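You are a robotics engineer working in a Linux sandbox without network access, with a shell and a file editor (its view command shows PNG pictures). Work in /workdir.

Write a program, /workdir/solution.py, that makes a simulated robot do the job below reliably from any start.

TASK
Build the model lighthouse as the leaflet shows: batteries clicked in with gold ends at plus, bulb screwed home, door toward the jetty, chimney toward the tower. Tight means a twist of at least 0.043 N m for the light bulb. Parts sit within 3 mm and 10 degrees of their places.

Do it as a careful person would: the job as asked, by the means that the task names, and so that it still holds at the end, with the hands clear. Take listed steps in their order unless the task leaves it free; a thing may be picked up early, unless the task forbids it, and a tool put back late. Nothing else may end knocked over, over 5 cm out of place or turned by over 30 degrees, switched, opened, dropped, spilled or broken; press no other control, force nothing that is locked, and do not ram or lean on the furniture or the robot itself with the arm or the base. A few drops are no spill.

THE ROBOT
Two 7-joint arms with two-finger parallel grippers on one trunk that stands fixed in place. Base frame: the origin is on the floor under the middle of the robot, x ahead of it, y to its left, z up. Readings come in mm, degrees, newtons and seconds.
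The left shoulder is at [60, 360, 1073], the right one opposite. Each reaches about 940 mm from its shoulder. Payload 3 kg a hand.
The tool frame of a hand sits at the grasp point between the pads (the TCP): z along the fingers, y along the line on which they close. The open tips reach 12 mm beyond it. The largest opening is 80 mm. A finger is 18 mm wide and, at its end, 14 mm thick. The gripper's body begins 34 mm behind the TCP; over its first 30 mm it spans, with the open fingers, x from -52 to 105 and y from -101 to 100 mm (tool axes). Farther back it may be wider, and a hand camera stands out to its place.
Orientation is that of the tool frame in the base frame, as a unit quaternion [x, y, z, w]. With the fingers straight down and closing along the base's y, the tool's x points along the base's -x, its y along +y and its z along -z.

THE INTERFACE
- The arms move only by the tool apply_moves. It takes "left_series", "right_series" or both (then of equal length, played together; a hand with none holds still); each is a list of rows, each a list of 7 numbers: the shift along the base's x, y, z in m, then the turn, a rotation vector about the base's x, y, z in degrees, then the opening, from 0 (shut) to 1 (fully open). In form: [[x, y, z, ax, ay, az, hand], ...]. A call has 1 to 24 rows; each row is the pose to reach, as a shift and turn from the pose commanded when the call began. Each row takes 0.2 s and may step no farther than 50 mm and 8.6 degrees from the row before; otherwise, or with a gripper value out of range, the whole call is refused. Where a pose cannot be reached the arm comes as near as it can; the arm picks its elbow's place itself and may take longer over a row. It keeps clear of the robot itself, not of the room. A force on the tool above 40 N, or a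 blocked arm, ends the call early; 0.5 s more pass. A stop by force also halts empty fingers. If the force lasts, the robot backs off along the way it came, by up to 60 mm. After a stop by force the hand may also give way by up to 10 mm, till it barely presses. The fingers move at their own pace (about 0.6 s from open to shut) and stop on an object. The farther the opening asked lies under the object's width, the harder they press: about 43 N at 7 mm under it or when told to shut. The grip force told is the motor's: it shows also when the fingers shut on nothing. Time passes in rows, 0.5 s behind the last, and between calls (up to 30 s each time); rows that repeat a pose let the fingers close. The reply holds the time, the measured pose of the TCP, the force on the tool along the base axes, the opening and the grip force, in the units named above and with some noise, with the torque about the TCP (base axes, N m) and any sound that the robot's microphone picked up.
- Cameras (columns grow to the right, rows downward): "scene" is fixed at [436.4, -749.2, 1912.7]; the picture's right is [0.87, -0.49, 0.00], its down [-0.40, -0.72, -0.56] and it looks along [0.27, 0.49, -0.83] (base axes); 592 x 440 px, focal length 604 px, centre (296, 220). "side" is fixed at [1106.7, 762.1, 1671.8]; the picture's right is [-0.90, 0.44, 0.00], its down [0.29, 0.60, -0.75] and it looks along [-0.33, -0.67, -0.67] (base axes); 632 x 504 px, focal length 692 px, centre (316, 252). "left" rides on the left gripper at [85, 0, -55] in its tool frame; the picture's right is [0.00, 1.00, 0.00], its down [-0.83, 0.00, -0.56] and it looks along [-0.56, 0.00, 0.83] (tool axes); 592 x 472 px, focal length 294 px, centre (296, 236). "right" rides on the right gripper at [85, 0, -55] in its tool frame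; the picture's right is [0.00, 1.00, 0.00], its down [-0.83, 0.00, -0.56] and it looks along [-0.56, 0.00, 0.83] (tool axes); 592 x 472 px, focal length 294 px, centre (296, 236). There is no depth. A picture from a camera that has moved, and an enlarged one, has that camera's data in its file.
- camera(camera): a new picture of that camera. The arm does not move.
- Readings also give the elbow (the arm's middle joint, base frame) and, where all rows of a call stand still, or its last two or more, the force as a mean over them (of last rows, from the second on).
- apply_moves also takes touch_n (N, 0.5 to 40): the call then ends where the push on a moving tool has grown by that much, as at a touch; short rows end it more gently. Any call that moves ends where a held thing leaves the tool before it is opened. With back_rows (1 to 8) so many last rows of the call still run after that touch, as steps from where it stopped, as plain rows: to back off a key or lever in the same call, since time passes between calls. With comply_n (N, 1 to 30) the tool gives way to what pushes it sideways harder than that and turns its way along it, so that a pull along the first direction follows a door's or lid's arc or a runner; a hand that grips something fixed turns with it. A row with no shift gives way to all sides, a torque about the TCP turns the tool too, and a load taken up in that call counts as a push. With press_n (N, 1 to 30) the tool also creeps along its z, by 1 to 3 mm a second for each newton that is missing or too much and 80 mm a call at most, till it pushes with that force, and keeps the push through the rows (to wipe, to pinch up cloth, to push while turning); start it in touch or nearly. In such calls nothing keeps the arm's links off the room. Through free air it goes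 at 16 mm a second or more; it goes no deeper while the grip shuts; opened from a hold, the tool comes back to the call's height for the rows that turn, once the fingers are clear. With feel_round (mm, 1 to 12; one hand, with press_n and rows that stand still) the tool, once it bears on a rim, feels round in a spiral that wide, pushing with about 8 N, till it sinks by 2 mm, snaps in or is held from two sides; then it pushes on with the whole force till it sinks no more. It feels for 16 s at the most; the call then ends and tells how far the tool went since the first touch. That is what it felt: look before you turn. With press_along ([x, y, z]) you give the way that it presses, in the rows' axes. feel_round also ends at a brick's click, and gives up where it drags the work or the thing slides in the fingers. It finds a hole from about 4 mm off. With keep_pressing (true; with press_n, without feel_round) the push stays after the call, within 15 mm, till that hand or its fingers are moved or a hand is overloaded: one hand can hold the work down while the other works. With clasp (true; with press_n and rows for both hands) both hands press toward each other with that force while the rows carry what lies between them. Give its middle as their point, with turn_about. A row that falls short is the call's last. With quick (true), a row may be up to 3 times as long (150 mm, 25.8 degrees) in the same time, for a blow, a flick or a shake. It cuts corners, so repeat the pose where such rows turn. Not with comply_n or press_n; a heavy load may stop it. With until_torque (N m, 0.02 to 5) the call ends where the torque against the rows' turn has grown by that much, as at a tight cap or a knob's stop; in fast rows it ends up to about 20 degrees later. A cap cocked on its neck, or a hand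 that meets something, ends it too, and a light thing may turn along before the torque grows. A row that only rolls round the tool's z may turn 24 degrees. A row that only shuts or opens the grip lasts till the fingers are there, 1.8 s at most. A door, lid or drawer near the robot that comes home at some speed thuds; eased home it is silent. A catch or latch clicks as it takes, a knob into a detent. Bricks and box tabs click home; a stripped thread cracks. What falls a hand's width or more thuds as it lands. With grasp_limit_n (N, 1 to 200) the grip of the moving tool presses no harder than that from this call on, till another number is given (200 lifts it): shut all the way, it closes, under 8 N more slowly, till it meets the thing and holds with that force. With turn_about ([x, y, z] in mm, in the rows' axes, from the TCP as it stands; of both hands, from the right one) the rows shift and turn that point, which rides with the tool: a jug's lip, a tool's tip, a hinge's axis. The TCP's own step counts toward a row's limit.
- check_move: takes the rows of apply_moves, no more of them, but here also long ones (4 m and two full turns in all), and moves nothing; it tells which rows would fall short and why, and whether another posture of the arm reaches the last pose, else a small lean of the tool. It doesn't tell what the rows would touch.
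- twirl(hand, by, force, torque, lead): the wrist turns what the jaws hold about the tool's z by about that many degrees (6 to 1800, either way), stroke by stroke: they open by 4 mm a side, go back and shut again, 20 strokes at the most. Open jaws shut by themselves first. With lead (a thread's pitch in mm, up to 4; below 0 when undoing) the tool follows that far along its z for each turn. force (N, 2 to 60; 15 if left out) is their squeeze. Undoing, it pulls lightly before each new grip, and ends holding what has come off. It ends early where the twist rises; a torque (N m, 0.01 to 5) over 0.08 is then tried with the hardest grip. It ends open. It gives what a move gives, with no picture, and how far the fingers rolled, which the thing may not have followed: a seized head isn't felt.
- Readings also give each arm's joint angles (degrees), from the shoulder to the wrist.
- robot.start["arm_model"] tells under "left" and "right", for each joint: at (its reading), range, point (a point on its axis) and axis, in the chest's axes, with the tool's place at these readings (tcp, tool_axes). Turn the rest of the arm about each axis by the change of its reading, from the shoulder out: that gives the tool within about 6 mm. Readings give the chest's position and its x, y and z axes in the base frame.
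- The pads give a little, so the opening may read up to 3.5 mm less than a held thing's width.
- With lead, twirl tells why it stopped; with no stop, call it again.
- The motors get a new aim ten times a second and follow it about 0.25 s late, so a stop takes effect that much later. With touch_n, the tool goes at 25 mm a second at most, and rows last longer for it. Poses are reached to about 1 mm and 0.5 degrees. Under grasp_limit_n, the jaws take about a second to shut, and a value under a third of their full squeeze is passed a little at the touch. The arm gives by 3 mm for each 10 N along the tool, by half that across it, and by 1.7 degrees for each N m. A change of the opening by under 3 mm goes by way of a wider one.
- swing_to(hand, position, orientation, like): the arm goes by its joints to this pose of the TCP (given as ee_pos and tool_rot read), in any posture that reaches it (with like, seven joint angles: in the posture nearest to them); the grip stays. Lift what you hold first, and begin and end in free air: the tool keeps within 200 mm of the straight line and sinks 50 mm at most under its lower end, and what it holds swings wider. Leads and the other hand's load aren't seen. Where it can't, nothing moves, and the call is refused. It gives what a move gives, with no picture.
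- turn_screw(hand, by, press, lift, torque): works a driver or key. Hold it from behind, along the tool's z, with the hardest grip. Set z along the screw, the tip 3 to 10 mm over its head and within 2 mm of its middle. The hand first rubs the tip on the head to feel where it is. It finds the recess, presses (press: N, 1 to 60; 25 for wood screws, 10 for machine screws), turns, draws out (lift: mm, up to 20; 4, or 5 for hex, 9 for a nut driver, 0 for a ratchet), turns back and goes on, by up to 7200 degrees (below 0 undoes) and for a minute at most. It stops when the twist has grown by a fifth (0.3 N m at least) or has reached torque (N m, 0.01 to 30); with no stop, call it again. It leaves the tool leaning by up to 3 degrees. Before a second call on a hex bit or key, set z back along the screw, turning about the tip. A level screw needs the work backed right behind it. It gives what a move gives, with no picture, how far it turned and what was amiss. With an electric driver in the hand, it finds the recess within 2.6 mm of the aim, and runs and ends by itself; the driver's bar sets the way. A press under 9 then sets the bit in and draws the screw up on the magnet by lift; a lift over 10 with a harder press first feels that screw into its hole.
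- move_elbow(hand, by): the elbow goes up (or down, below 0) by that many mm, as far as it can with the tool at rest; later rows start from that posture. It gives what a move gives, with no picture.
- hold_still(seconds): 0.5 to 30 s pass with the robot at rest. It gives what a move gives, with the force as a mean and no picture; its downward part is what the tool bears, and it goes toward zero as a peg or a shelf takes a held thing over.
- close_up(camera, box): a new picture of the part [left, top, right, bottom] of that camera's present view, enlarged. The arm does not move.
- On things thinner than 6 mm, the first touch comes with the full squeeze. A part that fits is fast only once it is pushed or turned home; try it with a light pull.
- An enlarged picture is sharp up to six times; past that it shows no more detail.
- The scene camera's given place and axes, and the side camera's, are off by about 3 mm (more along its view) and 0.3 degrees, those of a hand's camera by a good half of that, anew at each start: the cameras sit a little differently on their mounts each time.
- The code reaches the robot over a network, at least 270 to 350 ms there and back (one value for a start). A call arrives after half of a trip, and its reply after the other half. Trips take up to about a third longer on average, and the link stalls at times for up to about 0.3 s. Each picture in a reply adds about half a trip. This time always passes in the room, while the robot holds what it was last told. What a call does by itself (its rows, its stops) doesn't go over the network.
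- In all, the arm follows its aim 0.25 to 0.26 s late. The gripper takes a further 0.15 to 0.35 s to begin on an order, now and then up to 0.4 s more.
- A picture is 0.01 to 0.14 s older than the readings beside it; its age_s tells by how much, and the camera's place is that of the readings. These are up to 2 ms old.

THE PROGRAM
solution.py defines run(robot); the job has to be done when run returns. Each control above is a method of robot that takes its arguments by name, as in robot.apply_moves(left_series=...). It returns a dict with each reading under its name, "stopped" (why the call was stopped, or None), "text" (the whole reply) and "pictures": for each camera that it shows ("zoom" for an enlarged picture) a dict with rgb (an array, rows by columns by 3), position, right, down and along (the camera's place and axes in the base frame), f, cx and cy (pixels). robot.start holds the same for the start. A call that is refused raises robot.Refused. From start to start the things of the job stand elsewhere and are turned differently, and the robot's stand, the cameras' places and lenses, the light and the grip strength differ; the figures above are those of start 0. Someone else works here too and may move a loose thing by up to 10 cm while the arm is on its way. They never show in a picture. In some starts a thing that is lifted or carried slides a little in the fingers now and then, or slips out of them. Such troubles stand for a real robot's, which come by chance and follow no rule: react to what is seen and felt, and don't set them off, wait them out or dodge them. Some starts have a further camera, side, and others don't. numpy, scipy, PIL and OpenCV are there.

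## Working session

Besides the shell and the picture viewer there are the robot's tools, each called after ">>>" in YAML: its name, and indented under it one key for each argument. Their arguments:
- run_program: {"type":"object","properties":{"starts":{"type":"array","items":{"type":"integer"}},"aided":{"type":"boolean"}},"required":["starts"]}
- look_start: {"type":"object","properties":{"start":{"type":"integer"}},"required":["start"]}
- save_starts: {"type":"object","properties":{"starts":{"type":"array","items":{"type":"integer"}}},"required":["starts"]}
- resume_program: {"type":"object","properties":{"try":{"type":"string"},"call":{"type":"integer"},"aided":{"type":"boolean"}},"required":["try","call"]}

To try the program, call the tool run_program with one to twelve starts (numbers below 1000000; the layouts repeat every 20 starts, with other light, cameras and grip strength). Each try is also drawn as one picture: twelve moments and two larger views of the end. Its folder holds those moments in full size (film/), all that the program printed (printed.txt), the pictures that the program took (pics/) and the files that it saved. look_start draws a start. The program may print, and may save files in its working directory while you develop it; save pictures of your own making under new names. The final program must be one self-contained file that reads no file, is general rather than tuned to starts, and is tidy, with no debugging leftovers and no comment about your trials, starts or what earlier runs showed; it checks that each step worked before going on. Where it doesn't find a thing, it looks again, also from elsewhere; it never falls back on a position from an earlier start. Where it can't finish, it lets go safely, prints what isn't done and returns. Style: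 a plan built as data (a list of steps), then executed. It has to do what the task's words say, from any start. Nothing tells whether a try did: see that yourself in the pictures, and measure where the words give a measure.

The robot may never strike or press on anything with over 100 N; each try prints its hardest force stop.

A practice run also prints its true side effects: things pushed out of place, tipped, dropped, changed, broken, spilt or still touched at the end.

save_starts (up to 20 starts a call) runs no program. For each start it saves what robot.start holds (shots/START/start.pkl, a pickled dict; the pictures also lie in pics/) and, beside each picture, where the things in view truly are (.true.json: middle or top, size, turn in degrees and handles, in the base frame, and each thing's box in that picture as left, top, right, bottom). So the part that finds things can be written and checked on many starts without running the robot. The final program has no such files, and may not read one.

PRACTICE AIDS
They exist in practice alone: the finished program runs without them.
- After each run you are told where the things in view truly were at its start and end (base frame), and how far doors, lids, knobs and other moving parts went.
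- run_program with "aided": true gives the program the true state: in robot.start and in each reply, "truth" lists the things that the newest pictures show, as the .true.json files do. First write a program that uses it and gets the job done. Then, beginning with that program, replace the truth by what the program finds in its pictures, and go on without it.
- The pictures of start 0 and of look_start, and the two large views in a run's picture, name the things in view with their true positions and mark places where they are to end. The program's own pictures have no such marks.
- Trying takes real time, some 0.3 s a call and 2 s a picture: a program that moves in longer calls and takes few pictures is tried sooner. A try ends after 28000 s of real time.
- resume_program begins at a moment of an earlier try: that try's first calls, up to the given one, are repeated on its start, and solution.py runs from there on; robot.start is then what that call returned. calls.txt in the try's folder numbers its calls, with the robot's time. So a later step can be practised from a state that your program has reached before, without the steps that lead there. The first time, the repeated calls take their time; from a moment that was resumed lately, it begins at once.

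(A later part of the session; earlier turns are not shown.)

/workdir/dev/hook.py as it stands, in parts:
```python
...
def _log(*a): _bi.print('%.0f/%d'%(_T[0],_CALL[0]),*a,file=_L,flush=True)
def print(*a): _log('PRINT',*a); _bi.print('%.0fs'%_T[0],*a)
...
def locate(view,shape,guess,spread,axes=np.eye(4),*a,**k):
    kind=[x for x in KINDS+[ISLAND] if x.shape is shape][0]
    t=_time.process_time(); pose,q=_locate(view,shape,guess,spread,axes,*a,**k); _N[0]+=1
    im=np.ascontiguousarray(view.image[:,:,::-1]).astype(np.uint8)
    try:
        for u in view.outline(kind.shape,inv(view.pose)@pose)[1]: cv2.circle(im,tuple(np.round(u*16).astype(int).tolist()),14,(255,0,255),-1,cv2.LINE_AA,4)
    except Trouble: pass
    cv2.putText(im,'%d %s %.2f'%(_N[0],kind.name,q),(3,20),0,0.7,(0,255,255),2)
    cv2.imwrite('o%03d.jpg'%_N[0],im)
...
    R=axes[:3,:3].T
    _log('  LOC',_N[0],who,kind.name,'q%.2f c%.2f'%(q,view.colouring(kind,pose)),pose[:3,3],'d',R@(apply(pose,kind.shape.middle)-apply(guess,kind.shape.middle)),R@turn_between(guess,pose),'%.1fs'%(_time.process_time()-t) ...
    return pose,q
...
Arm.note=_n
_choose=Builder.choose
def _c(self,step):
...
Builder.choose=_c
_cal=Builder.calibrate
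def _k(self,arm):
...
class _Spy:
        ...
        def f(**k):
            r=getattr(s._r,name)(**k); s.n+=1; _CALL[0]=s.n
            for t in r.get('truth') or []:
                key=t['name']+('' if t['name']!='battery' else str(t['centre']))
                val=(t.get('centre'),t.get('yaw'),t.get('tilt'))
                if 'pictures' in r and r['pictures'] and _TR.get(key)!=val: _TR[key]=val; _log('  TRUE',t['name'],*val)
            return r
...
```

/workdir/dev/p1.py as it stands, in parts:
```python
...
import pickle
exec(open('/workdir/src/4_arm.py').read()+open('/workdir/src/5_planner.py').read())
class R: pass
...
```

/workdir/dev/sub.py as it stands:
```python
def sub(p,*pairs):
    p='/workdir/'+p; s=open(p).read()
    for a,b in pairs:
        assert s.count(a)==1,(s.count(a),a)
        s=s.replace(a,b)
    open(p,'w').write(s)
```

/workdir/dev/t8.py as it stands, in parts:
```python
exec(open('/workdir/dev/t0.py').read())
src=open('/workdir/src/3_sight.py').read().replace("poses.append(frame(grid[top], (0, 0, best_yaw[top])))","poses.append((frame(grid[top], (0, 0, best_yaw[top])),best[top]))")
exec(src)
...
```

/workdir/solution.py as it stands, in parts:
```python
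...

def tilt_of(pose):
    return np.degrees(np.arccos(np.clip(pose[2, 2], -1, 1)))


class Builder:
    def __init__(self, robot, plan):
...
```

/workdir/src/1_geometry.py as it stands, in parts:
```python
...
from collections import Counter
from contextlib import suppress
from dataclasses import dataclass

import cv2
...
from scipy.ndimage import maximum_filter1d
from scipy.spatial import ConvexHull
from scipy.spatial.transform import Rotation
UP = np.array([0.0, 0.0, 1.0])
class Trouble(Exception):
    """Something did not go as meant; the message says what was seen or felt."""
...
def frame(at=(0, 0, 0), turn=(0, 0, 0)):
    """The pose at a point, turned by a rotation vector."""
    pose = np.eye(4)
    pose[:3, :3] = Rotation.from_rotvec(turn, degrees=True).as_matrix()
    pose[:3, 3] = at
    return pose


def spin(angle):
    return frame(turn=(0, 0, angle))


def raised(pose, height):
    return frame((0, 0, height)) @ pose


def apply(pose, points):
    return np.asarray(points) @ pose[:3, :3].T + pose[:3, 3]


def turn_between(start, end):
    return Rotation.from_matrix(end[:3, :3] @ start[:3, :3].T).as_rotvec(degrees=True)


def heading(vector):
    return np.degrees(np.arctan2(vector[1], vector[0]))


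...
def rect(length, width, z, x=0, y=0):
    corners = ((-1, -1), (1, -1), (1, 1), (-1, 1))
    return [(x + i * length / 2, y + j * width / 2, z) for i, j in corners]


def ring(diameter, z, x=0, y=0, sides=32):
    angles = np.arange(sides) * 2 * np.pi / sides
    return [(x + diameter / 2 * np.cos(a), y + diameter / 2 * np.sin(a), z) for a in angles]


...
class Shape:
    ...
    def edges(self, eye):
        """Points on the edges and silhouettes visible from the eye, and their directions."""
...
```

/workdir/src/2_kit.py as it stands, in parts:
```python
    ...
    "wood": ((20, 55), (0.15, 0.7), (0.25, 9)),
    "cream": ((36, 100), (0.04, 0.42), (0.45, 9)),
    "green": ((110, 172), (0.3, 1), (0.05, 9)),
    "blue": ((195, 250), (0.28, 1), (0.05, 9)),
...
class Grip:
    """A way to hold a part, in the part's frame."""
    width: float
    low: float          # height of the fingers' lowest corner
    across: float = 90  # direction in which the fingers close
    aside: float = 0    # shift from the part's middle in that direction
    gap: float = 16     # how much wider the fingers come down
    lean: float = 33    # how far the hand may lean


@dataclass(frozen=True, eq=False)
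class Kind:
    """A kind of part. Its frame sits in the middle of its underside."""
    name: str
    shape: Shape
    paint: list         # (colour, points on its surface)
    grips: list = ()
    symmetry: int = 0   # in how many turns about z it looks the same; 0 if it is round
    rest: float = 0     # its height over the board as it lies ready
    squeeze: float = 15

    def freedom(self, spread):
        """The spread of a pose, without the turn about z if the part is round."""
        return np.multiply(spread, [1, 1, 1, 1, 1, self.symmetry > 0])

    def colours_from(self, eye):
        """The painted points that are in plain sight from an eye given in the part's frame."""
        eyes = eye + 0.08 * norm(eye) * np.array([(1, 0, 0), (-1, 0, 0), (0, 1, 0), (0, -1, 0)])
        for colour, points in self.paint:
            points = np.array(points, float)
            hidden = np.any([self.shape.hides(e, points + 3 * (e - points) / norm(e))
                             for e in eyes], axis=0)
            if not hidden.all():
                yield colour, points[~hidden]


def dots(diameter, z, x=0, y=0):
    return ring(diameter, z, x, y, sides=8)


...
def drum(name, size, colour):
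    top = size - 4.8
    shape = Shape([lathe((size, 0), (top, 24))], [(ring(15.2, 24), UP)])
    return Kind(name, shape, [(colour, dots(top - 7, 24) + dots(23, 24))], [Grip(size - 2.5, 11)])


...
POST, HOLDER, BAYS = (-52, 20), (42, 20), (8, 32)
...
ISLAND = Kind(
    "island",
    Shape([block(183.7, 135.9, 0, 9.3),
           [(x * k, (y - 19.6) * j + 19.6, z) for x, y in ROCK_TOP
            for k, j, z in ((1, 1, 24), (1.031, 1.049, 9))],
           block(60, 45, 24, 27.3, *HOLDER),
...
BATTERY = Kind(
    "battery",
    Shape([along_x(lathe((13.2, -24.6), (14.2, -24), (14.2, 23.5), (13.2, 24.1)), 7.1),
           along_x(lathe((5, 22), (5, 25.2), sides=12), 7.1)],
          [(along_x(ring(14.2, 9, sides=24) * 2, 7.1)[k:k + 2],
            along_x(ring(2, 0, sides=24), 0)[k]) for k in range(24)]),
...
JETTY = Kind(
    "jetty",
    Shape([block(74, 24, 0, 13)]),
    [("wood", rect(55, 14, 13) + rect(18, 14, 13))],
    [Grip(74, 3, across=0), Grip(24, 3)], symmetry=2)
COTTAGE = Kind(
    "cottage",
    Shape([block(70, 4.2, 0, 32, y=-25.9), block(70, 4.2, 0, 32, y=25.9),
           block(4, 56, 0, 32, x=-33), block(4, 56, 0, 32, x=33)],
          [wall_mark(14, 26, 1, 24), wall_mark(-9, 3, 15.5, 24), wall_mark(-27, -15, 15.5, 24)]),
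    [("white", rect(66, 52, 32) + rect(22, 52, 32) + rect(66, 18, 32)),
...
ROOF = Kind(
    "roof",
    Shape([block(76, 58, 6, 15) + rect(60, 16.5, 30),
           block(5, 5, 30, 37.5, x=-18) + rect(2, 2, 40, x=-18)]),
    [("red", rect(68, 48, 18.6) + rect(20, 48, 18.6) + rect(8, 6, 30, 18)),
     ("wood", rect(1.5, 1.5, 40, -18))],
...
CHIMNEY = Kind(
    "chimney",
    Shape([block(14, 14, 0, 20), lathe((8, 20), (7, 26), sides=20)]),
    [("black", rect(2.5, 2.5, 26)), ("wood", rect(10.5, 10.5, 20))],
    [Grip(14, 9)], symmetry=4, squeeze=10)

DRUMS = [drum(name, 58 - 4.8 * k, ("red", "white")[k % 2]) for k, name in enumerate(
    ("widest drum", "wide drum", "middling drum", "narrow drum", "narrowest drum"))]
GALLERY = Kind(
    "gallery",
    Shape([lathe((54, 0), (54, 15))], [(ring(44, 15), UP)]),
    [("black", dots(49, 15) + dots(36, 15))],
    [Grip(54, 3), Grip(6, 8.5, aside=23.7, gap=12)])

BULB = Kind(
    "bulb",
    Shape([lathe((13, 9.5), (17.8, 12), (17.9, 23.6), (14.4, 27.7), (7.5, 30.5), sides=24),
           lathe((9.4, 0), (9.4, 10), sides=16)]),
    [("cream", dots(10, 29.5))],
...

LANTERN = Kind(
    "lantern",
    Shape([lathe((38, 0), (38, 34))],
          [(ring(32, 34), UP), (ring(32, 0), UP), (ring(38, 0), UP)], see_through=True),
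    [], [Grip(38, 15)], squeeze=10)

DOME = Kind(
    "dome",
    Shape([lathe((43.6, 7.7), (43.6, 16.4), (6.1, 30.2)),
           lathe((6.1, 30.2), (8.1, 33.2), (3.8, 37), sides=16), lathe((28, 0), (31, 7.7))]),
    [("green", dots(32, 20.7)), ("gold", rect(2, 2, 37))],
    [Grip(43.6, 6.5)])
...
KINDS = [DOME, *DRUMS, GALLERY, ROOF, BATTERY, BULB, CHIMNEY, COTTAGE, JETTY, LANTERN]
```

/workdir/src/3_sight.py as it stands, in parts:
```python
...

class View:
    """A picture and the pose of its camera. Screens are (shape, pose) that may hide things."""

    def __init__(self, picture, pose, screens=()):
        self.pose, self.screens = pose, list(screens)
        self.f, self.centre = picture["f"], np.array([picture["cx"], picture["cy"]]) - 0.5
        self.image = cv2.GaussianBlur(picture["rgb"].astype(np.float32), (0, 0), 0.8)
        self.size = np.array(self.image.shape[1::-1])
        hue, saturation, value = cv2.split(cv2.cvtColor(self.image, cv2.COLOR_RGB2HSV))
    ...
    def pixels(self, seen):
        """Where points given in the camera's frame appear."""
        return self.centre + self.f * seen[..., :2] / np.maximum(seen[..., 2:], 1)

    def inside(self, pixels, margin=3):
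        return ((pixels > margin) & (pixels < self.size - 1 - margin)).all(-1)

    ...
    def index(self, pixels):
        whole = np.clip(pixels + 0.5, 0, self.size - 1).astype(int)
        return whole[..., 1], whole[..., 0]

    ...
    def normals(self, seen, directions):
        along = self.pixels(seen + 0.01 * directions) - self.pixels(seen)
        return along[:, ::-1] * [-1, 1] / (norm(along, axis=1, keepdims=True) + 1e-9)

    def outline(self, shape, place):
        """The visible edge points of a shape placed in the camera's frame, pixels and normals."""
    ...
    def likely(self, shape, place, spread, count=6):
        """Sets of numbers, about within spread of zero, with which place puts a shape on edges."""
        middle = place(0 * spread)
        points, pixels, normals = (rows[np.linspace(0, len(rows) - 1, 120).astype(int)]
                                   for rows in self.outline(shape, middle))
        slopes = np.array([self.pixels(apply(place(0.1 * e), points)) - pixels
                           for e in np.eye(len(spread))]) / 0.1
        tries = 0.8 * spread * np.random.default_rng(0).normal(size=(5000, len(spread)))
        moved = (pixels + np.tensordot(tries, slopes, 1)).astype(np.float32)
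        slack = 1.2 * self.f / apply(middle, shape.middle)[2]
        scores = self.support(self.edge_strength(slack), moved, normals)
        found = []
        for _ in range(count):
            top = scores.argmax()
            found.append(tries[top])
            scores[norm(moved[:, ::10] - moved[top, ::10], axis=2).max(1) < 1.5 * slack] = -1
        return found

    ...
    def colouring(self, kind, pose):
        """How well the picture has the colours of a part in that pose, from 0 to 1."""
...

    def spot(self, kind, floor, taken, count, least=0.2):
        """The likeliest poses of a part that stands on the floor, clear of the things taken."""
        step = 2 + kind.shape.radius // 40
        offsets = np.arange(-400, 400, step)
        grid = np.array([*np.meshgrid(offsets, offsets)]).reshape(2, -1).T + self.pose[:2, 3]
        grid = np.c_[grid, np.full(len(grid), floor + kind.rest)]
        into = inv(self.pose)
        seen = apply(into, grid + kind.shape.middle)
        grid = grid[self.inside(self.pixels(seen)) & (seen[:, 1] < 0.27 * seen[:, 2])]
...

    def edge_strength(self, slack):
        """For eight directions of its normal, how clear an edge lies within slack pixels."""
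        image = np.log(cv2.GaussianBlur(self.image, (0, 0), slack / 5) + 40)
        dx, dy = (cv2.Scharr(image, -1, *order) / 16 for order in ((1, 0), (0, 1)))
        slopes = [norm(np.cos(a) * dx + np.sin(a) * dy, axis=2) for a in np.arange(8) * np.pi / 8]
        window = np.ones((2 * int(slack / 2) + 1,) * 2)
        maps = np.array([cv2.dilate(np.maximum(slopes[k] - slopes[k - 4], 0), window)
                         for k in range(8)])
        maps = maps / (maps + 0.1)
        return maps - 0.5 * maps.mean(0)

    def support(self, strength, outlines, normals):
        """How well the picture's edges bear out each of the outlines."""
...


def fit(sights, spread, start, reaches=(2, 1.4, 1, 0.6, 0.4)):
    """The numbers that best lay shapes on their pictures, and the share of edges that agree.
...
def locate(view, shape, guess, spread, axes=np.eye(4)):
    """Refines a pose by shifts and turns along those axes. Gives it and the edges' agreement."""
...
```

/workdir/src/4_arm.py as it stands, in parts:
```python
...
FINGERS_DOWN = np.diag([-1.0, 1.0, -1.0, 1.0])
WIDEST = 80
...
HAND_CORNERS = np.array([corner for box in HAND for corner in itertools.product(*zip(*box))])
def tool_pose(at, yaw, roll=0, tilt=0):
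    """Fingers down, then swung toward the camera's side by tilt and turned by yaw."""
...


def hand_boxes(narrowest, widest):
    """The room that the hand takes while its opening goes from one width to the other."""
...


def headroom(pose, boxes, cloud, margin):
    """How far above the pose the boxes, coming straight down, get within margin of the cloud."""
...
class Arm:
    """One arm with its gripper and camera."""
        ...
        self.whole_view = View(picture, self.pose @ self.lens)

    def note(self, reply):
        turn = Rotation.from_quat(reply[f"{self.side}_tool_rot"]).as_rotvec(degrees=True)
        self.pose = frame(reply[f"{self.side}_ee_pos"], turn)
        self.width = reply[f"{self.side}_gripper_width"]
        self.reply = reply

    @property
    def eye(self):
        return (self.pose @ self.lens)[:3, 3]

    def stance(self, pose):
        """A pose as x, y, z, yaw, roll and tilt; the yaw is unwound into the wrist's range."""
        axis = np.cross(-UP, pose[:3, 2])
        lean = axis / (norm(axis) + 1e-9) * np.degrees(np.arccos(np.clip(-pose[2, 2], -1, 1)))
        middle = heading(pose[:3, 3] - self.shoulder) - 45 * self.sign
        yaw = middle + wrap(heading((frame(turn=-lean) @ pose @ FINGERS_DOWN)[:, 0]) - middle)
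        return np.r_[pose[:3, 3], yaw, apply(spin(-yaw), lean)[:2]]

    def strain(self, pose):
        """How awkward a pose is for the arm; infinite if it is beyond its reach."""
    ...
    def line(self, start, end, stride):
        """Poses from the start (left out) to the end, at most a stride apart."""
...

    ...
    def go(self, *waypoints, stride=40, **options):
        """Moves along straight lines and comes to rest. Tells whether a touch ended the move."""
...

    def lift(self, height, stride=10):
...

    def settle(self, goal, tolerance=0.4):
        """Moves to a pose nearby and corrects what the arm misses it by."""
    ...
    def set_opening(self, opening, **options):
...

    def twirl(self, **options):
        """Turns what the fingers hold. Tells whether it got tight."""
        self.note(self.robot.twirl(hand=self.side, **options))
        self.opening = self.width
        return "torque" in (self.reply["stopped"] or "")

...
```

```bash
cd /workdir && cp -r src /tmp/src_v1 && python3 - <<'E'
import sys; sys.path.insert(0,'dev')
from sub import sub
sub('src/1_geometry.py',('''def heading(vector):''','''def tilt_of(pose):
    return np.degrees(np.arccos(np.clip(pose[2, 2], -1, 1)))


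def heading(vector):'''),("from scipy.spatial import ConvexHull","from scipy.spatial import ConvexHull, KDTree"))
sub('src/2_kit.py',
('''    lean: float = 33    # how far the hand may lean
''','''    lean: float = 33    # how far the hand may lean
    firm: bool = True   # whether it holds the part well enough to seat it
'''),
('''    squeeze: float = 15

    def freedom(self, spread):
        """The spread of a pose, without the turn about z if the part is round."""
        return np.multiply(spread, [1, 1, 1, 1, 1, self.symmetry > 0])
''','''    squeeze: float = 15
    topples: tuple = ()  # the tilts at which it lies if it has fallen over

    def attitudes(self):
        """The poses in which it can rest on a level surface, upright first."""
        turns = [frame(turn=(0, tilt, 0)) for tilt in self.topples]
        return [frame((0, 0, self.rest))] + [
            frame((-apply(turn, self.shape.middle)[0], 0, -apply(turn, self.shape.cloud)[:, 2].min()))
            @ turn for turn in turns]

    def alike(self, pose):
        """In how many turns about the vertical it looks as in that pose; 0 for all."""
        return self.symmetry if tilt_of(pose) < 30 else 1
'''),
('''    return Kind(name, shape, [(colour, dots(top - 7, 24) + dots(23, 24))], [Grip(size - 2.5, 11)])''',
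'''    paint = [(colour, dots(top - 7, 24) + dots(23, 24) + dots(size - 2.4, 12))]
    return Kind(name, shape, paint, [Grip(size - 2.5, 11)], topples=(95.7,))'''),
('''    [("black", rect(2.5, 2.5, 26)), ("wood", rect(10.5, 10.5, 20))],
    [Grip(14, 9)], symmetry=4, squeeze=10)''','''    [("black", rect(2.5, 2.5, 26) + dots(7.5, 23)),
     ("wood", rect(10.5, 10.5, 20) + ring(14, 10, sides=4))],
    [Grip(14, 9)], symmetry=4, squeeze=10, topples=(90,))'''),
("Grip(6, 8.5, aside=23.7, gap=12)","Grip(6, 8.5, aside=23.7, gap=12, firm=False)"),
('''    [("cream", dots(10, 29.5))],
    [Grip(18, 15, lean=0)], rest=3, squeeze=10)''','''    [("white", dots(10, 29.5) + dots(17.9, 20))],
    [Grip(18, 15, lean=0)], rest=3, squeeze=10, topples=(90, 70))'''),
('''    "cream": ((36, 100), (0.04, 0.42), (0.45, 9)),
''',''),
("[], [Grip(38, 15)], squeeze=10)","[], [Grip(38, 15)], squeeze=10, topples=(90,))"))
s=open('src/3_sight.py').read()
old=s[s.index("    def spot("):s.index("    def edge_strength")]
sub('src/3_sight.py',(old,'''    def spot(self, kind, attitude, taken, count, least):
        """The likeliest poses of a part, clear of those taken: the attitude, shifted and spun."""
        step, into = 2 + kind.shape.radius // 40, inv(self.pose)
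        offsets = np.arange(-400, 400, step)
        grid = np.array(np.meshgrid(offsets, offsets, 0)).reshape(3, -1).T
        grid[:, :2] += self.pose[:2, 3]
        seen = apply(into, grid + apply(attitude, kind.shape.middle))
        grid = grid[self.inside(self.pixels(seen)) & (seen[:, 1] < FINGERTIPS_SLOPE * seen[:, 2])]
        for part in taken:
            grid = grid[~part.covers(grid)]
        if not len(grid):
            return []
        origins = apply(into, grid).astype(np.float32)
        typical = np.median(origins, axis=0)
        strength = self.edge_strength(step * self.f / np.median(seen[:, 2]))
        above = apply(inv(attitude), 1e4 * UP)
        masks = [(self.mask(colour), apply(attitude, points))
                 for colour, points in kind.colours_from(above)]
        points, directions = (thinned(rows, 70) for rows in kind.shape.edges(above))
        points, directions = apply(attitude, points), directions @ attitude[:3, :3].T
        alike = kind.alike(attitude)
        turns = int(1.3 * kind.shape.radius / alike) + 2 if alike else 1
        best, best_yaw = np.zeros(len(grid)), np.zeros(len(grid))
        for yaw in np.arange(turns) * 360 / turns / max(alike, 1):
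            turn = (into @ spin(yaw))[:3, :3].T
            alive, score = np.arange(len(grid)), np.ones(len(grid))
            for mask, painted in masks:
                share = mask[self.index(self.pixels(origins[alive, None] + painted @ turn))].mean(1)
                alive, score = alive[share > 0.45], (score * np.sqrt(share))[share > 0.45]
            outlines = self.pixels(origins[alive, None] + points @ turn)
            score *= self.support(strength, outlines,
                                  self.normals(typical + points @ turn, directions @ turn))
            better = score > best[alive]
            best[alive[better]], best_yaw[alive[better]] = score[better], yaw
        poses = []
        while len(poses) < count and best.max() > least:
            top = best.argmax()
            poses.append(frame(grid[top], (0, 0, best_yaw[top])) @ attitude)
            best[norm(grid - grid[top], axis=1) < 12] = 0
        return poses

'''.replace('''        grid = grid[self.inside(self.pixels(seen)) & (seen[:, 1] < FINGERTIPS_SLOPE * seen[:, 2])]
''','''        shown = self.inside(self.pixels(seen)) & (seen[:, 1] < FINGERTIPS_SLOPE * seen[:, 2])
        grid, seen = grid[shown], seen[shown]
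''')),
('''(rows[np.linspace(0, len(rows) - 1, 120).astype(int)]
                                   for rows in self.outline(shape, middle))''','''(thinned(rows, 120) for rows in self.outline(shape, middle))'''),
('''class View:''','''FINGERTIPS_SLOPE = 0.27     # how far under a hand camera's axis the fingers come into sight


def thinned(rows, count):
    return rows[np.linspace(0, len(rows) - 1, count).astype(int)]


class View:'''))
E
cat > src/5_planner.py <<'E'
# ---------------------------------------------------------------- choosing a grasp

TILTS = (0, 8, -8, 15, -15, 22, -22, 28, 33)                # of the hand against an upright part
TILTS_IF_TOPPLED = (-35, -42, -49, -56, -63, -75, -90, -105)
LETTING_GO = 7                                              # how far the fingers open to let go
FINGERTIPS = np.array(rect(18, 60, 12))


@dataclass(eq=False)
class Part:
    kind: Kind
    pose: np.ndarray
    built_in: bool = False

    @property
    def cloud(self):
        return apply(self.pose, self.kind.shape.cloud)

    @property
    def middle(self):
        return apply(self.pose, self.kind.shape.middle)

    def covers(self, points):
        """Which points lie over or under the part."""
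        shape = self.kind.shape
        level = np.c_[points[:, :2], np.full(len(points), self.middle[2])]
        return (abs(apply(inv(self.pose), level) - shape.middle) < shape.high - shape.middle).all(1)


class Site:
    """What is known of the work place: the island, the parts, and the area that they lay in."""

    def __init__(self, island):
        self.island = Part(ISLAND, island, built_in=True)
        self.parts = [self.island]
        self.area = np.full(2, -np.inf), np.full(2, np.inf)
        self.stands = np.empty((0, 3))

    @property
    def floor(self):
        return self.island.pose[2, 3]

    def cloud(self, without=None):
        return np.vstack([part.cloud for part in self.parts if part is not without])

    def loose(self, kind):
        return [part for part in self.parts if part.kind is kind and not part.built_in]

    def forget(self, part):
        self.parts = [other for other in self.parts if other is not part]

    def move_island(self, pose):
        change = pose @ inv(self.island.pose)
        for part in self.parts:
            if part.built_in:
                part.pose = change @ part.pose

    def screens(self, eye, point, radius, without=None):
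        """The parts that may hide from the eye what lies within radius of the point."""
        sight = np.linspace(eye, point, 30)
        return [(part.kind.shape, part.pose) for part in self.parts if part is not without
                and norm(sight - part.middle, axis=1).min() < radius + part.kind.shape.radius]

    def mark_area(self):
        """Notes the area that the kit takes up, and where parts lie on stands."""
        cloud = self.cloud()[:, :2]
        self.area = cloud.min(0), cloud.max(0)
        self.stands = np.vstack([self.stands, *(part.cloud for part in self.parts if part.kind.rest)])

    def sunk(self, points):
        """How deep the points dip into the clutter that may lie beside and behind the kit."""
        low, high = self.area
        outside = np.c_[points[:, :2] - high, low[1] - points[:, 1]].max(1)
        return (self.floor + 14 + np.clip(0.7 * outside, 0, 70) - points[:, 2]).max()

    def clearings(self, part, shoulders, count=6):
        """Free places for a part on the board: near it, roomy and within easy reach."""
        radius = part.kind.shape.radius
        spots = np.array(list(itertools.product(*(np.arange(low + radius, high - radius, 10)
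                                                  for low, high in zip(*self.area)))))
        room = KDTree(np.r_[self.cloud(without=part), self.stands][:, :2]).query(spots)[0] - radius
        spots, room = spots[room > 16], room[room > 16]
        reach = KDTree(np.array(shoulders)[:, :2]).query(spots)[0]
        costs = (norm(spots - part.middle[:2], axis=1) + 3 * np.maximum(60 - room, 0)
                 + 2 * np.maximum(reach - 720, 0))
        found = []
        for spot in spots[costs.argsort()]:
            if len(found) < count and all(norm(spot - other[:2]) > 45 for other in found):
                found.append(np.r_[spot, self.floor])
        return found


@dataclass(eq=False)
class Grasp:
    """How a part is taken and set down."""
    arm: Arm
    part: Part
    grip: Grip
    hold: np.ndarray    # the part's pose in the tool frame
    pick: np.ndarray    # the part's pose where it is taken, in the turn that suits the hand
    place: np.ndarray   # the same where it is set down
    rise: float         # how high over that place the hand has to let go
    cost: float

    def tool(self, pose, height=0):
        """The tool's pose with the part at that height over a pose."""
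        return raised(pose @ inv(self.hold), height)


def grip_pose(grip, side, tilt):
    """The tool's pose in the frame of the part that it holds."""
    sine, cosine = np.sin(np.radians(tilt)), np.cos(np.radians(tilt))
    at = (6 * sine, 0, grip.low + 12 * cosine + 9 * abs(sine))
    return (spin(grip.across - 90) @ frame((0, grip.aside, 0)) @ spin(side)
            @ tool_pose(at, 0, tilt=tilt))


def awkwardness(site, arm, tool):
    """The cost of a tool pose for the arm, apart from the parts around it."""
    corners = apply(tool, HAND_CORNERS)
    if corners[:, 2].min() < site.floor + 8 or abs(tool[2, 1]) > 0.3 or tool[2, 2] > -0.4:
        return np.inf
    *_, roll, tilt = arm.stance(tool)
    return (max(arm.strain(tool), arm.strain(raised(tool, 80))) + max(0, site.sunk(corners)) / 10
            + max(tilt / 24, -tilt / 14) + abs(roll) / 5)


def best_approach(site, arm, part, pose, hold, boxes, fall=0, shunned=()):
    """Of the turns in which the part can have that pose, the one that the hand comes down to best.

    Gives the cost, the turned pose, and how far above it (at most by fall) the hand must stop.
    """
    cloud = site.cloud(without=part)
    cloud = cloud[norm(cloud[:, :2] - pose[:2, 3], axis=1) < 260]
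    options = []
    for angle in np.linspace(0, 360, part.kind.symmetry or 36, endpoint=False):
        turned = pose @ spin(angle)
        tool = turned @ inv(hold)
        failures = sum(who is arm and norm(turn_between(other, tool)) < 25 for who, other in shunned)
        options.append((awkwardness(site, arm, tool) + 3 * failures, turned))
    best = np.inf, None, 0
    for cost, turned in sorted(options, key=lambda option: option[0]):
        for margin, price in ((8, 0), (4, 1), (2.5, 2), (1, 4)):
            if cost + price >= best[0]:
                break
            rise = max(0, headroom(turned @ inv(hold), boxes, cloud, margin))
            total = cost + price + 4 * rise / (fall + 1)
            if rise <= fall and total < best[0]:
                best = total, turned, rise
    return best


def grasps(site, arms, part, goal, fall=0, shunned=()):
    """The feasible ways to bring a part to a pose. Picks like those shunned cost more."""
    toppled = tilt_of(part.pose) > 45
    for arm, (rank, grip), side, tilt in itertools.product(
            arms, enumerate(part.kind.grips), (0, 180), TILTS_IF_TOPPLED if toppled else TILTS):
        if abs(tilt) > grip.lean and not toppled or side and part.kind.symmetry != 1 and not grip.aside:
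            continue
        hold = inv(grip_pose(grip, side, tilt))
        boxes = hand_boxes(grip.width, min(grip.width + grip.gap, WIDEST))
        taking, pick, _ = best_approach(site, arm, part, part.pose, hold, boxes, shunned=shunned)
        if pick is None:
            continue
        if toppled:
            tool = pick @ inv(hold)
            too_low = part.cloud[:, 2].min() + 2 - apply(tool, FINGERTIPS)[:, 2].min()
            hold = inv(raised(tool, max(0, too_low))) @ pick
        boxes = hand_boxes(grip.width, grip.width + LETTING_GO)
        leaving, place, rise = best_approach(site, arm, part, goal, hold, boxes, fall)
        if place is not None:
            yield Grasp(arm, part, grip, hold, pick, place, rise, taking + leaving + 3 * rank)


def cheapest(options):
    return min(options, key=lambda grasp: grasp.cost, default=None)


def plan_seating(site, arms, part, seat, fall, shunned=()):
    """The best way to take a part straight to its seat, or None."""
    return cheapest(grasp for grasp in grasps(site, arms, part, seat, fall, shunned) if grasp.grip.firm)


def plan_shift(site, arms, part, seat, fall, shunned):
    """The best way to lay a part elsewhere so that it can be taken to its seat, or None."""
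    attitude = min(part.kind.attitudes(), key=lambda pose: abs(tilt_of(pose) - tilt_of(part.pose)))
    if tilt_of(attitude) == 0:
        attitude = np.eye(4)
    alike, options = part.kind.alike(attitude), []
    others = copy(site)
    others.forget(part)
    for spot in site.clearings(part, [arm.shoulder for arm in arms]):
        for yaw in np.arange(0, 360 / alike, 45) if alike else [0]:
            there = Part(part.kind, frame(spot, (0, 0, yaw)) @ attitude)
            onward = plan_seating(others, arms, there, seat, fall)
            first = onward and cheapest(grasps(site, arms, part, there.pose, shunned=shunned))
            if first:
                first.cost += 2 * onward.cost
                options.append(first)
        if len(options) > 1:
            break
    return cheapest(options)


E
cat > src/6_builder.py <<'E'
# ---------------------------------------------------------------- building

SURE = 0.55         # the share of its edges from which a fit is believed
ATTEMPTS = 8
HOVER = 60
VIEWPOINTS = [(700, 200, 1040), (680, 370, 1000), (720, 90, 980), (560, 250, 1040)]
TABLE_HEIGHTS = (750, 720, 780, 690, 810)

# How far a pose may be off: shifts along x, y, z, and turns about them.
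ON_THE_LEVEL = (4, 4, 0, 0, 0, 6)
ANYHOW = (4, 4, 5, 7, 7, 6)
IN_HAND = (2.5, 0.4, 2.5, 1, 6, 1)
SEATED = (1, 1, 2.5, 2, 2, 2)


@dataclass(frozen=True)
class Step:
    """A part, its seat in the island's frame, and how it is made fast there."""
    kind: Kind
    seat: tuple
    entry: float        # how high over the seat it begins to engage
    fall: float = 0     # how high over the seat it may be let go
    fasten: str = ""


def refine(view, kind, guess, spread, axes=np.eye(4)):
    spread = np.multiply(spread, [1, 1, 1, 1, 1, kind.alike(guess) > 0])
    return locate(view, kind.shape, guess, spread, axes)


def refine_widely(view, kind, guess, spread):
    """Refines a pose within the spread, or beyond it where that fits clearly better."""
    pose, agreement = refine(view, kind, guess, spread)
    if agreement < 0.72:
        other, better = refine(view, kind, guess, ANYHOW)
        if better > agreement + 0.12 and norm(other[:3, 3] - guess[:3, 3]) < 25:
            return other, better
    return pose, agreement


class Builder:
    def __init__(self, robot, plan):
        self.arms = [Arm(robot, side) for side in ("right", "left")]
        self.needed = Counter(step.kind for step in plan)
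        self.site = None
        self.held = None        # the grasp, while a hand holds a part
        self.seating = None     # the last grasp by which this step's part went to its seat
        self.shunned = []       # (arm, tool pose) of this step's picks that failed

    # Moving about.

    def travel(self, arm, goal):
        """Brings a hand to a pose, with the other one out of the way."""
        for other in self.arms:
            if other is not arm and not other.resting:
                self.move(other, other.rest)
        self.move(arm, goal)

    def move(self, arm, goal):
        """Follows the straight line to a pose, rising just as far as things on the way need."""
        if self.site is None:
            arm.go(goal)
            return
        path = [arm.pose, *arm.line(arm.pose, goal, 24)]
        boxes, lowest = hand_boxes(0, arm.width if self.held else WIDEST), HAND_CORNERS
        cloud = self.site.cloud(without=self.held and self.held.part)
        if self.held:
            load = apply(self.held.hold, self.held.part.kind.shape.cloud)
            boxes, lowest = np.r_[boxes, [[load.min(0), load.max(0)]]], np.r_[lowest, load]
        heights = maximum_filter1d([
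            pose[2, 3] + max(0, headroom(pose, boxes, cloud, 12), self.site.sunk(apply(pose, lowest)) + 30)
            for pose in path], 3)
        heights = np.minimum(np.maximum.accumulate(heights), np.maximum.accumulate(heights[::-1])[::-1])
        arm.go(*(raised(pose, z - pose[2, 3]) for pose, z in zip(path, heights)), goal)

    # Finding things.

    def close_up(self, arm, kind, pose, without=None):
        middle, radius = apply(pose, kind.shape.middle), kind.shape.radius + 12
        return arm.view(middle, radius, self.site.screens(arm.eye, middle, radius, without))

    def look(self, arm, part, guess, spread):
        """Updates a part's pose from a close-up; forgets the part if it isn't near the guess."""
        view = self.close_up(arm, part.kind, guess, without=part)
        pose, agreement = refine_widely(view, part.kind, guess, spread)
        if agreement < SURE:
            self.site.forget(part)
            raise Trouble("it isn't where it should be")
        part.pose = pose

    def identify(self, arm, kind, guess):
        """Adds a part of that kind to the site, if its edges and colours are near the guess."""
        view = self.close_up(arm, kind, guess)
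        turns = [guess, guess @ spin(180)] if kind.symmetry == 1 else [guess]
        fits = [refine_widely(view, kind, turn, ON_THE_LEVEL) for turn in turns]
        qualities = [agreement * view.colouring(kind, pose) for pose, agreement in fits]
        part = Part(kind, fits[np.argmax(qualities)][0])
        if (max(qualities) >= SURE and part.cloud[:, 2].min() > self.site.floor - 12
                and all(norm(part.middle - other.middle) > 10 for other in self.site.parts)):
            self.site.parts.append(part)

    def viewpoints(self):
        """Brings the hands in turn over the table; gives each with its picture."""
        for (x, y, z), arm in itertools.product(VIEWPOINTS, self.arms):
            self.travel(arm, tool_pose((x, y * arm.sign, z), -180 * arm.sign, tilt=20))
            yield arm, arm.view()

    def find_island(self):
        for arm, view in self.viewpoints():
            for height in TABLE_HEIGHTS:
                for guess in view.spot(ISLAND, frame((0, 0, height)), [], 1, 0.2):
                    close = arm.view(apply(guess, (0, 0, 42)), 130)
                    pose, agreement = refine(close, ISLAND, guess, (5, 5, 8, 0, 0, 3))
                    if agreement > 0.48:
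                        self.site = Site(pose)
                        return
        raise Trouble("the island is nowhere to be seen")

    def calibrate(self, arm):
        """Finds how the hand's camera sits, and the island, by viewing that from several sides."""
        island, views = self.site.island.pose, []
        target = apply(island, (0, 0, 42))
        for yaw, lean in ((-180, 35), (-180, 12), (-90, 12), (0, 12), (80, 12)):
            pose = (spin(heading(target - arm.shoulder)) @ frame(turn=(0, -lean, 0))
                    @ spin(arm.sign * yaw) @ FINGERS_DOWN)
            self.travel(arm, frame(target - 190 * pose[:3, 2]) @ pose)
            views.append(arm.view(target, 105))

        def moved(x):
            return island @ frame(x[:3], (0, 0, x[3])), frame(x[4:7], x[7:])

        sights = [(view, ISLAND.shape, lambda x, view=view: inv(view.pose @ moved(x)[1]) @ moved(x)[0])
                  for view in views]
        numbers, agreement = fit(sights, [10, 10, 10, 3, 2, 2, 2, 0.4, 0.4, 0.4], np.zeros(10),
                                 reaches=(6, 4, 3, 2, 1, 0.6, 0.4))
        if agreement < 0.5:
            raise Trouble(f"the {arm.side} hand's views of the island don't agree")
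        self.site.island.pose, correction = moved(numbers)
        arm.lens = arm.lens @ correction

    def follow_island(self, arm):
        """Takes up a shift of the island, if the hand has a good sight of it."""
        island = self.site.island
        view = self.close_up(arm, ISLAND, island.pose, without=island)
        pose, agreement = refine(view, ISLAND, island.pose, (2, 2, 0, 0, 0, 1))
        if agreement >= SURE:
            self.site.move_island(pose)

    def missing(self, kind):
        return self.needed[kind] - sum(part.kind is kind for part in self.site.parts)

    def scan(self, arm, view, kind, level=0, fallen=False):
        """Looks for missing parts of a kind in a picture, on the board or that much above it."""
        taken = [part for part in self.site.parts if not (level and part.built_in)]
        for attitude in kind.attitudes()[:None if fallen else 1]:
            if self.missing(kind):
                attitude = raised(attitude, self.site.floor + level)
                for guess in view.spot(kind, attitude, taken, 2 + fallen, 0.2 if fallen else 0.28):
                    if self.missing(kind):
                        self.identify(arm, kind, guess)

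    def survey(self, wanted):
        """Finds the loose parts anew, going from viewpoint to viewpoint for the kinds wanted."""
        self.site.parts = [part for part in self.site.parts if part.built_in]
        for number, (arm, view) in enumerate(self.viewpoints()):
            for kind in KINDS:
                self.scan(arm, view, kind)
            if number or len(wanted) == 1:
                for kind, level in itertools.product(wanted, (0, 9, 24)):
                    if not self.site.loose(kind):
                        self.scan(arm, view, kind, level, fallen=True)
            if not any(map(self.missing, KINDS)) or number and all(map(self.site.loose, wanted)):
                return

    def prepare(self):
        self.find_island()
        for arm in self.arms:
            self.calibrate(arm)
        self.survey(list(self.needed))
        self.site.mark_area()

    # Handling a part.

    def grip(self, grasp):
        """Comes down over the part, makes sure that it is between the fingers, and grips it."""
        arm, part, width = grasp.arm, grasp.part, grasp.grip.width
        arm.opening = min(width + grasp.grip.gap, WIDEST)
        self.travel(arm, grasp.tool(grasp.pick, HOVER))
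        self.look(arm, part, grasp.pick, ON_THE_LEVEL)
        grasp.pick = part.pose
        tool = grasp.tool(grasp.pick)
        self.shunned.append((arm, tool))
        arm.settle(raised(tool, part.cloud[:, 2].max() + 4 - apply(tool, FINGERTIPS)[:, 2].min()))
        touched = arm.go(tool, stride=5, touch_n=4)
        self.look(arm, part, grasp.pick, ON_THE_LEVEL)
        if touched:
            raise Trouble("the fingers met something on their way down")
        if norm(part.middle - apply(grasp.pick, part.kind.shape.middle)) > 3.5:
            raise Trouble("it has shifted")
        arm.set_opening(0, grasp_limit_n=part.kind.squeeze)
        if arm.width > width + 1.5:
            arm.set_opening(arm.width + LETTING_GO)
            arm.lift(1.5)
            arm.set_opening(0)
        if not -3.5 < arm.width - width < 1.5:
            raise Trouble(f"the fingers shut to {arm.width:.0f} mm, not to {width:.0f} mm")
        self.shunned.pop()
        centring = (arm.pose[:3, 3] - tool[:3, 3]) @ tool[:3, 1] * tool[:3, 1]
        grasp.hold, self.held = inv(arm.pose) @ frame(centring) @ grasp.pick, grasp

    def check_hold(self):
        """Measures how the part sits in the fingers."""
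        grasp, arm, part = self.held, self.held.arm, self.held.part
        guess = arm.pose @ grasp.hold
        view = self.close_up(arm, part.kind, guess, without=part)
        pose, agreement = refine(view, part.kind, guess, IN_HAND, spin(arm.stance(arm.pose)[3]))
        if agreement < SURE:
            raise Trouble("it doesn't sit in the fingers as it was taken")
        grasp.hold, part.pose = inv(arm.pose) @ pose, pose

    def insert(self, step):
        """Carries the held part over its seat and lowers it until it has engaged."""
        grasp, arm = self.held, self.held.arm
        self.seating, within = grasp, inv(self.site.island.pose) @ grasp.place
        arm.lift(20)
        self.travel(arm, grasp.tool(grasp.place, step.entry + 14))
        for shift in ((0, 0), (0, 0), (1, 0), (-1, 0), (0, 1), (0, -1)):
            self.check_hold()
            goal = frame((*shift, 0)) @ grasp.tool(self.site.island.pose @ within)
            arm.settle(raised(goal, step.entry + 4))
            arm.go(raised(goal, grasp.rise or -1), stride=2.5, touch_n=6, comply_n=1.5)
            if arm.pose[2, 3] - goal[2, 3] < max(step.entry - 2.5, grasp.rise + 1.5):
                return
            arm.go(raised(goal, step.entry + 14), stride=10)
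            grasp.part.pose = arm.pose @ grasp.hold
            self.follow_island(arm)
        raise Trouble("it doesn't go into its seat")

    def let_go(self):
        grasp, self.held = self.held, None
        grasp.part.pose = grasp.arm.pose @ grasp.hold
        grasp.arm.set_opening(grasp.grip.width + LETTING_GO)
        grasp.arm.lift(HOVER - 15)

    def set_down(self, pose):
        """Lowers the held part to a pose on the board and lets it go."""
        grasp = self.held
        self.travel(grasp.arm, grasp.tool(pose, 25))
        grasp.arm.go(grasp.tool(pose, -2), stride=3, touch_n=4)
        self.let_go()
        grasp.part.pose = pose

    def free_hands(self):
        """Puts back what is held, and raises the hands clear of the kit."""
        if self.held and self.held.arm.holds(self.held.grip.width):
            with suppress(Trouble):
                self.set_down(self.held.pick)
        if self.held:
            self.site.forget(self.held.part)
            self.held = None
        for arm in self.arms:
            if arm.opening == 0:
                arm.set_opening(arm.width + LETTING_GO)
            if not arm.resting:
                arm.lift(30)

    # The steps.

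    def seat(self, step):
        return self.site.island.pose @ frame(step.seat)

    def is_in(self, step, part, play=2):
        """Whether the part is in its seat, or at most by play above it."""
        off = inv(self.seat(step)) @ part.pose
        period = 360 / max(part.kind.symmetry, 1)
        twist = abs((heading(off[:, 0]) + period / 2) % period - period / 2) * (part.kind.symmetry > 0)
        slack = 1 if play <= 2 else 2
        return (norm(off[:2, 3]) < 2.2 * slack and -2 < off[2, 3] < play
                and max(tilt_of(off), twist) < 7 * slack)

    def bring(self, step):
        """Takes a part of the step's kind to its seat, by way of a handier place if need be."""
        seat, parts = self.seat(step), self.site.loose(step.kind)
        options = [plan_seating(self.site, self.arms, part, seat, step.fall, self.shunned)
                   for part in parts]
        grasp = cheapest(filter(None, options))
        if grasp is None or grasp.cost > 16:
            shift = cheapest(filter(None, (
                plan_shift(self.site, self.arms, part, seat, step.fall, self.shunned) for part in parts)))
            if shift:
                self.grip(shift)
                shift.arm.lift(20)
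                self.set_down(shift.place)
                self.look(shift.arm, shift.part, shift.place, ON_THE_LEVEL)
                self.shunned.clear()
                grasp = plan_seating(self.site, self.arms, shift.part, seat, step.fall)
        if grasp is None:
            raise Trouble("no hand can take it from where it lies to its seat")
        self.grip(grasp)
        self.insert(step)
        return grasp.part

    def click_in(self, step, part):
        """Lets the battery go over its clips and presses it home with the shut fingertips."""
        arm = self.seating.arm
        home = min((self.seat(step) @ tool_pose((0, 0, BATTERY.shape.high[2] + 12), yaw)
                    for yaw in (0, 180)), key=lambda pose: norm(turn_between(arm.pose, pose)))
        if self.held:
            self.let_go()
            self.look(arm, part, raised(self.seat(step), 3), SEATED)
            if not self.is_in(step, part, play=7):
                raise Trouble("it doesn't lie on its clips")
        else:
            self.travel(arm, raised(home, HOVER))
        arm.opening = 0
        arm.settle(raised(home, 12))
        for force in (8, 14):
            arm.go(raised(home, -4), stride=2, touch_n=force)
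            if arm.pose[2, 3] - home[2, 3] < 1.2:
                arm.lift(HOVER - 15)
                return
        raise Trouble("it doesn't click into its clips")

    def screw_in(self, step, part):
        """Turns the bulb, gripped along its axis, until it is tight."""
        if self.held and (norm(self.held.hold[:2, 3]) > 2.5 or tilt_of(self.held.hold) < 173):
            self.let_go()
            self.look(self.seating.arm, part, part.pose, SEATED)
        if not self.held:
            part.pose = frame(np.r_[self.seat(step)[:2, 3], part.pose[2, 3]])
            self.seating = plan_seating(self.site, self.arms, part, self.seat(step), 0) or self.seating
            self.grip(self.seating)
        arm, self.held = self.seating.arm, None
        part.pose = self.seat(step)
        if not any(arm.twirl(by=1440, force=10, torque=0.075, lead=1.8) for _ in range(4)):
            raise Trouble("it doesn't get tight")
        arm.lift(HOVER - 15)

    def find_again(self, step, attempt):
        """Looks for the step's part: in its seat if it got that far, else all over the table."""
        if self.seating and not self.site.loose(step.kind):
            arm, part = self.seating.arm, Part(step.kind, self.seat(step))
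            self.travel(arm, self.seating.tool(self.seating.place, self.seating.rise + HOVER))
            with suppress(Trouble):
                self.look(arm, part, raised(part.pose, 3), SEATED)
                self.site.parts.append(part)
        parts = self.site.loose(step.kind)
        if not parts or attempt % 3 == 0 and not any(self.is_in(step, part, 7) for part in parts):
            self.survey([step.kind])
        if not self.site.loose(step.kind):
            raise Trouble("it is nowhere to be seen")

    def try_step(self, step):
        play = 7 if step.fasten else 2
        part = next((part for part in self.site.loose(step.kind)
                     if self.seating and self.is_in(step, part, play)), None) or self.bring(step)
        if step.fasten:
            getattr(self, step.fasten)(step, part)
        elif self.held:
            self.let_go()
        self.look(self.seating.arm, part, self.seat(step), SEATED)
        if not self.is_in(step, part):
            raise Trouble("it doesn't sit right in its seat")
        part.pose, part.built_in = self.seat(step), True

    def build(self, step):
        self.seating, self.shunned = None, []
        for attempt in range(1, ATTEMPTS + 1):
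            try:
                if attempt > 1:
                    self.free_hands()
                self.find_again(step, attempt)
                self.try_step(step)
                return
            except Trouble as trouble:
                print(f"{step.kind.name}, attempt {attempt}: {trouble}")
        raise Trouble(f"gave up on the {step.kind.name}")

    def withdraw(self):
        self.free_hands()
        for arm in self.arms:
            if not arm.resting:
                self.move(arm, arm.rest)


# ---------------------------------------------------------------- the plan

PLAN = [
    *(Step(BATTERY, (HOLDER[0], y, 27.2), entry=12, fall=12, fasten="click_in") for y in BAYS[::-1]),
    Step(JETTY, (35, -49, 9), entry=11),
    Step(COTTAGE, (*HOLDER, 24), entry=15),
    Step(ROOF, (*HOLDER, 50), entry=6),
    Step(CHIMNEY, (24, 20, 80), entry=10),
    *(Step(kind, (*POST, 24 + 24 * k), entry=130 - 24 * k, fall=80) for k, kind in enumerate(DRUMS)),
    Step(GALLERY, (*POST, 144), entry=10, fall=4),
    Step(BULB, (*POST, 145.8), entry=8.2, fasten="screw_in"),
    Step(LANTERN, (*POST, 151), entry=25),
    Step(DOME, (*POST, 177.3), entry=8),
]


def run(robot):
    builder, to_do = Builder(robot, PLAN), list(PLAN)
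    try:
        builder.prepare()
        while to_do:
            builder.build(to_do[0])
            to_do.pop(0)
    except (Trouble, robot.Refused) as trouble:
        print(f"Stopped: {trouble}")
    with suppress(Trouble, robot.Refused):
        builder.withdraw()
    if to_do:
        print("Not done: " + ", ".join(step.kind.name for step in to_do))
    else:
        print("The lighthouse is built.")
E
python3 - <<'E'
import sys; sys.path.insert(0,'dev')
from sub import sub
sub('src/1_geometry.py',("from contextlib import suppress\n","from contextlib import suppress\nfrom copy import copy\n"))
sub('src/4_arm.py',('''    def stance(self, pose):''','''    @property
    def resting(self):
        return norm(self.pose[:3, 3] - self.rest[:3, 3]) < 10

    def stance(self, pose):'''),('''    def twirl(self''','''    def holds(self, width):
        """Whether the shut fingers still have a thing of that width between them."""
        self.note(self.robot.hold_still(seconds=1))
        return abs(self.width - width) < 4

    def twirl(self'''))
s=open('dev/hook.py').read()
old=s[s.index("_choose=Builder.choose"):s.index("_cal=Builder")]
sub('dev/hook.py',(old,'''_grip=Builder.grip
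def _c(self,g):
    _log('PLAN',g.part.kind.name,g.arm.side,g.grip.width,'cost %.1f rise %.1f'%(g.cost,g.rise),g.arm.stance(g.pick@inv(g.hold)),g.arm.stance(g.place@inv(g.hold))); return _grip(self,g)
Builder.grip=_c
'''),("import sys; who=sys._getframe(2).f_code.co_name","import sys; f=sys._getframe(2)\n    while f.f_code.co_name in('refine_widely','look'): f=f.f_back\n    who=f.f_code.co_name"))
E
for s in 2 3 4 5 6 7; do grep -h 'check_seat' runs/015_start$s/log.txt | awk '{printf "%s ", $0"\n"}' ; done | sed -E 's/.*check_seat (.*) q([0-9.]+) c([0-9.]+) .* d \[ *([-0-9.]+) +([-0-9.]+) +([-0-9.]+) *\].*/\1|\2|\3|\4|\5|\6/' | python3 -c "
import sys,collections,numpy as np
D=collections.defaultdict(list)
for l in sys.stdin:
    p=l.strip().split('|')
    if len(p)==6: D[p[0]].append(list(map(float,p[1:])))
for k,v in D.items(): v=np.array(v); print(k,'q',v[:,0].min(),'dz %.2f'%v[:,4].mean(),v[:,4].min(),v[:,4].max(),'xy',np.hypot(v[:,2],v[:,3]).max().round(1))
"; grep -h -E 'twirl' runs/015_start[2-4]/log.txt | cut -c1-230; grep -h CAL runs/015*/log.txt; grep -h -E 'insert<build' runs/015_start[2-7]/log.txt | wc -l
```

```text
battery q 0.91 dz 0.10 -1.1 0.6 xy 0.4
jetty q 0.97 dz 0.12 -0.8 1.0 xy 0.8
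cottage q 0.78 dz 0.28 -0.7 1.1 xy 0.4
roof q 0.94 dz -0.18 -1.4 0.5 xy 1.1
chimney q 0.97 dz 0.08 -0.7 0.6 xy 0.6
widest drum q 0.95 dz 0.23 -0.2 0.5 xy 0.7
wide drum q 0.9 dz 0.23 -0.0 0.6 xy 0.5
middling drum q 0.98 dz 0.18 0.0 0.4 xy 0.9
narrow drum q 0.99 dz 0.25 -0.5 0.6 xy 0.7
narrowest drum q 0.99 dz 0.17 -0.2 0.4 xy 0.6
gallery q 0.92 dz 0.12 -0.1 0.3 xy 0.9
bulb q 0.85 dz -0.25 -1.2 0.8 xy 0.6
lantern q 0.79 dz 0.40 -0.7 1.2 xy 0.9
dome q 0.91 dz 1.38 0.4 2.1 xy 0.6
776/339     mv r twirl<screw_in<build<run [760.4 -68.7 919.6  -2.1   0.5  -1.3] F [0.0, 0.6, 0.3] w 28.0 fingers rolled: 986.0 strokes: 9 stopped: the twist at the wrist rose to the torque asked for
756/348     mv r twirl<screw_in<build<run [759.5 -68.  920.5 -90.8  -0.4   0.2] F [-0.5, -0.3, -0.6] w 28.1 fingers rolled: 1060.0 strokes: 7
778/349     mv r twirl<screw_in<build<run [759.6 -68.  920.   73.7   0.1   0.2] F [0.7, -0.8, -0.3] w 28.1 fingers rolled: 2.0 strokes: 2 stopped: the twist at the wrist rose to the torque asked for
682/304     mv r twirl<screw_in<build<run [759.8 -68.4 920.  -90.9  -0.5  -0.2] F [0.1, 0.0, 0.4] w 28.0 fingers rolled: 1060.0 strokes: 7
704/305     mv r twirl<screw_in<build<run [760.4 -68.  919.4  72.8   0.1  -0.1] F [-0.1, -0.1, 0.3] w 28.0 fingers rolled: 2.0 strokes: 2 stopped: the twist at the wrist rose to the torque asked for
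33/15 CAL right [ 739.7 -120.4  748.3] -90.08 [ 87.4   0.3 -56.8]
64/28 CAL left [ 739.8 -120.4  747.5] -89.95 [ 88.7  -1.4 -57.7]
32/15 CAL right [ 740.1 -120.   747.1] -89.96 [ 85.9  -0.4 -57. ]
64/28 CAL left [ 739.7 -120.1  748.1] -89.72 [ 86.   -1.4 -53.8]
32/15 CAL right [ 740.  -120.4  748.5] -89.88 [ 82.8   1.1 -53.1]
64/28 CAL left [ 740.3 -120.3  747.7] -89.69 [ 88.6  -1.  -55.7]
33/15 CAL right [ 740.  -119.7  747.3] -89.85 [ 84.5  -0.  -55.9]
66/28 CAL left [ 739.9 -119.8  747.9] -89.83 [ 84.9  -0.4 -53.3]
32/15 CAL right [ 739.8 -120.5  747.5] -90.15 [ 83.8  -1.4 -53.9]
64/28 CAL left [ 739.8 -120.5  747.7] -90.23 [ 83.7   0.6 -52.9]
33/15 CAL right [ 740.1 -120.3  748. ] -90.16 [ 83.3  -0.2 -51.4]
66/28 CAL left [ 740.3 -120.2  747.7] -90.10 [ 84.4  -0.2 -54.1]
114
```

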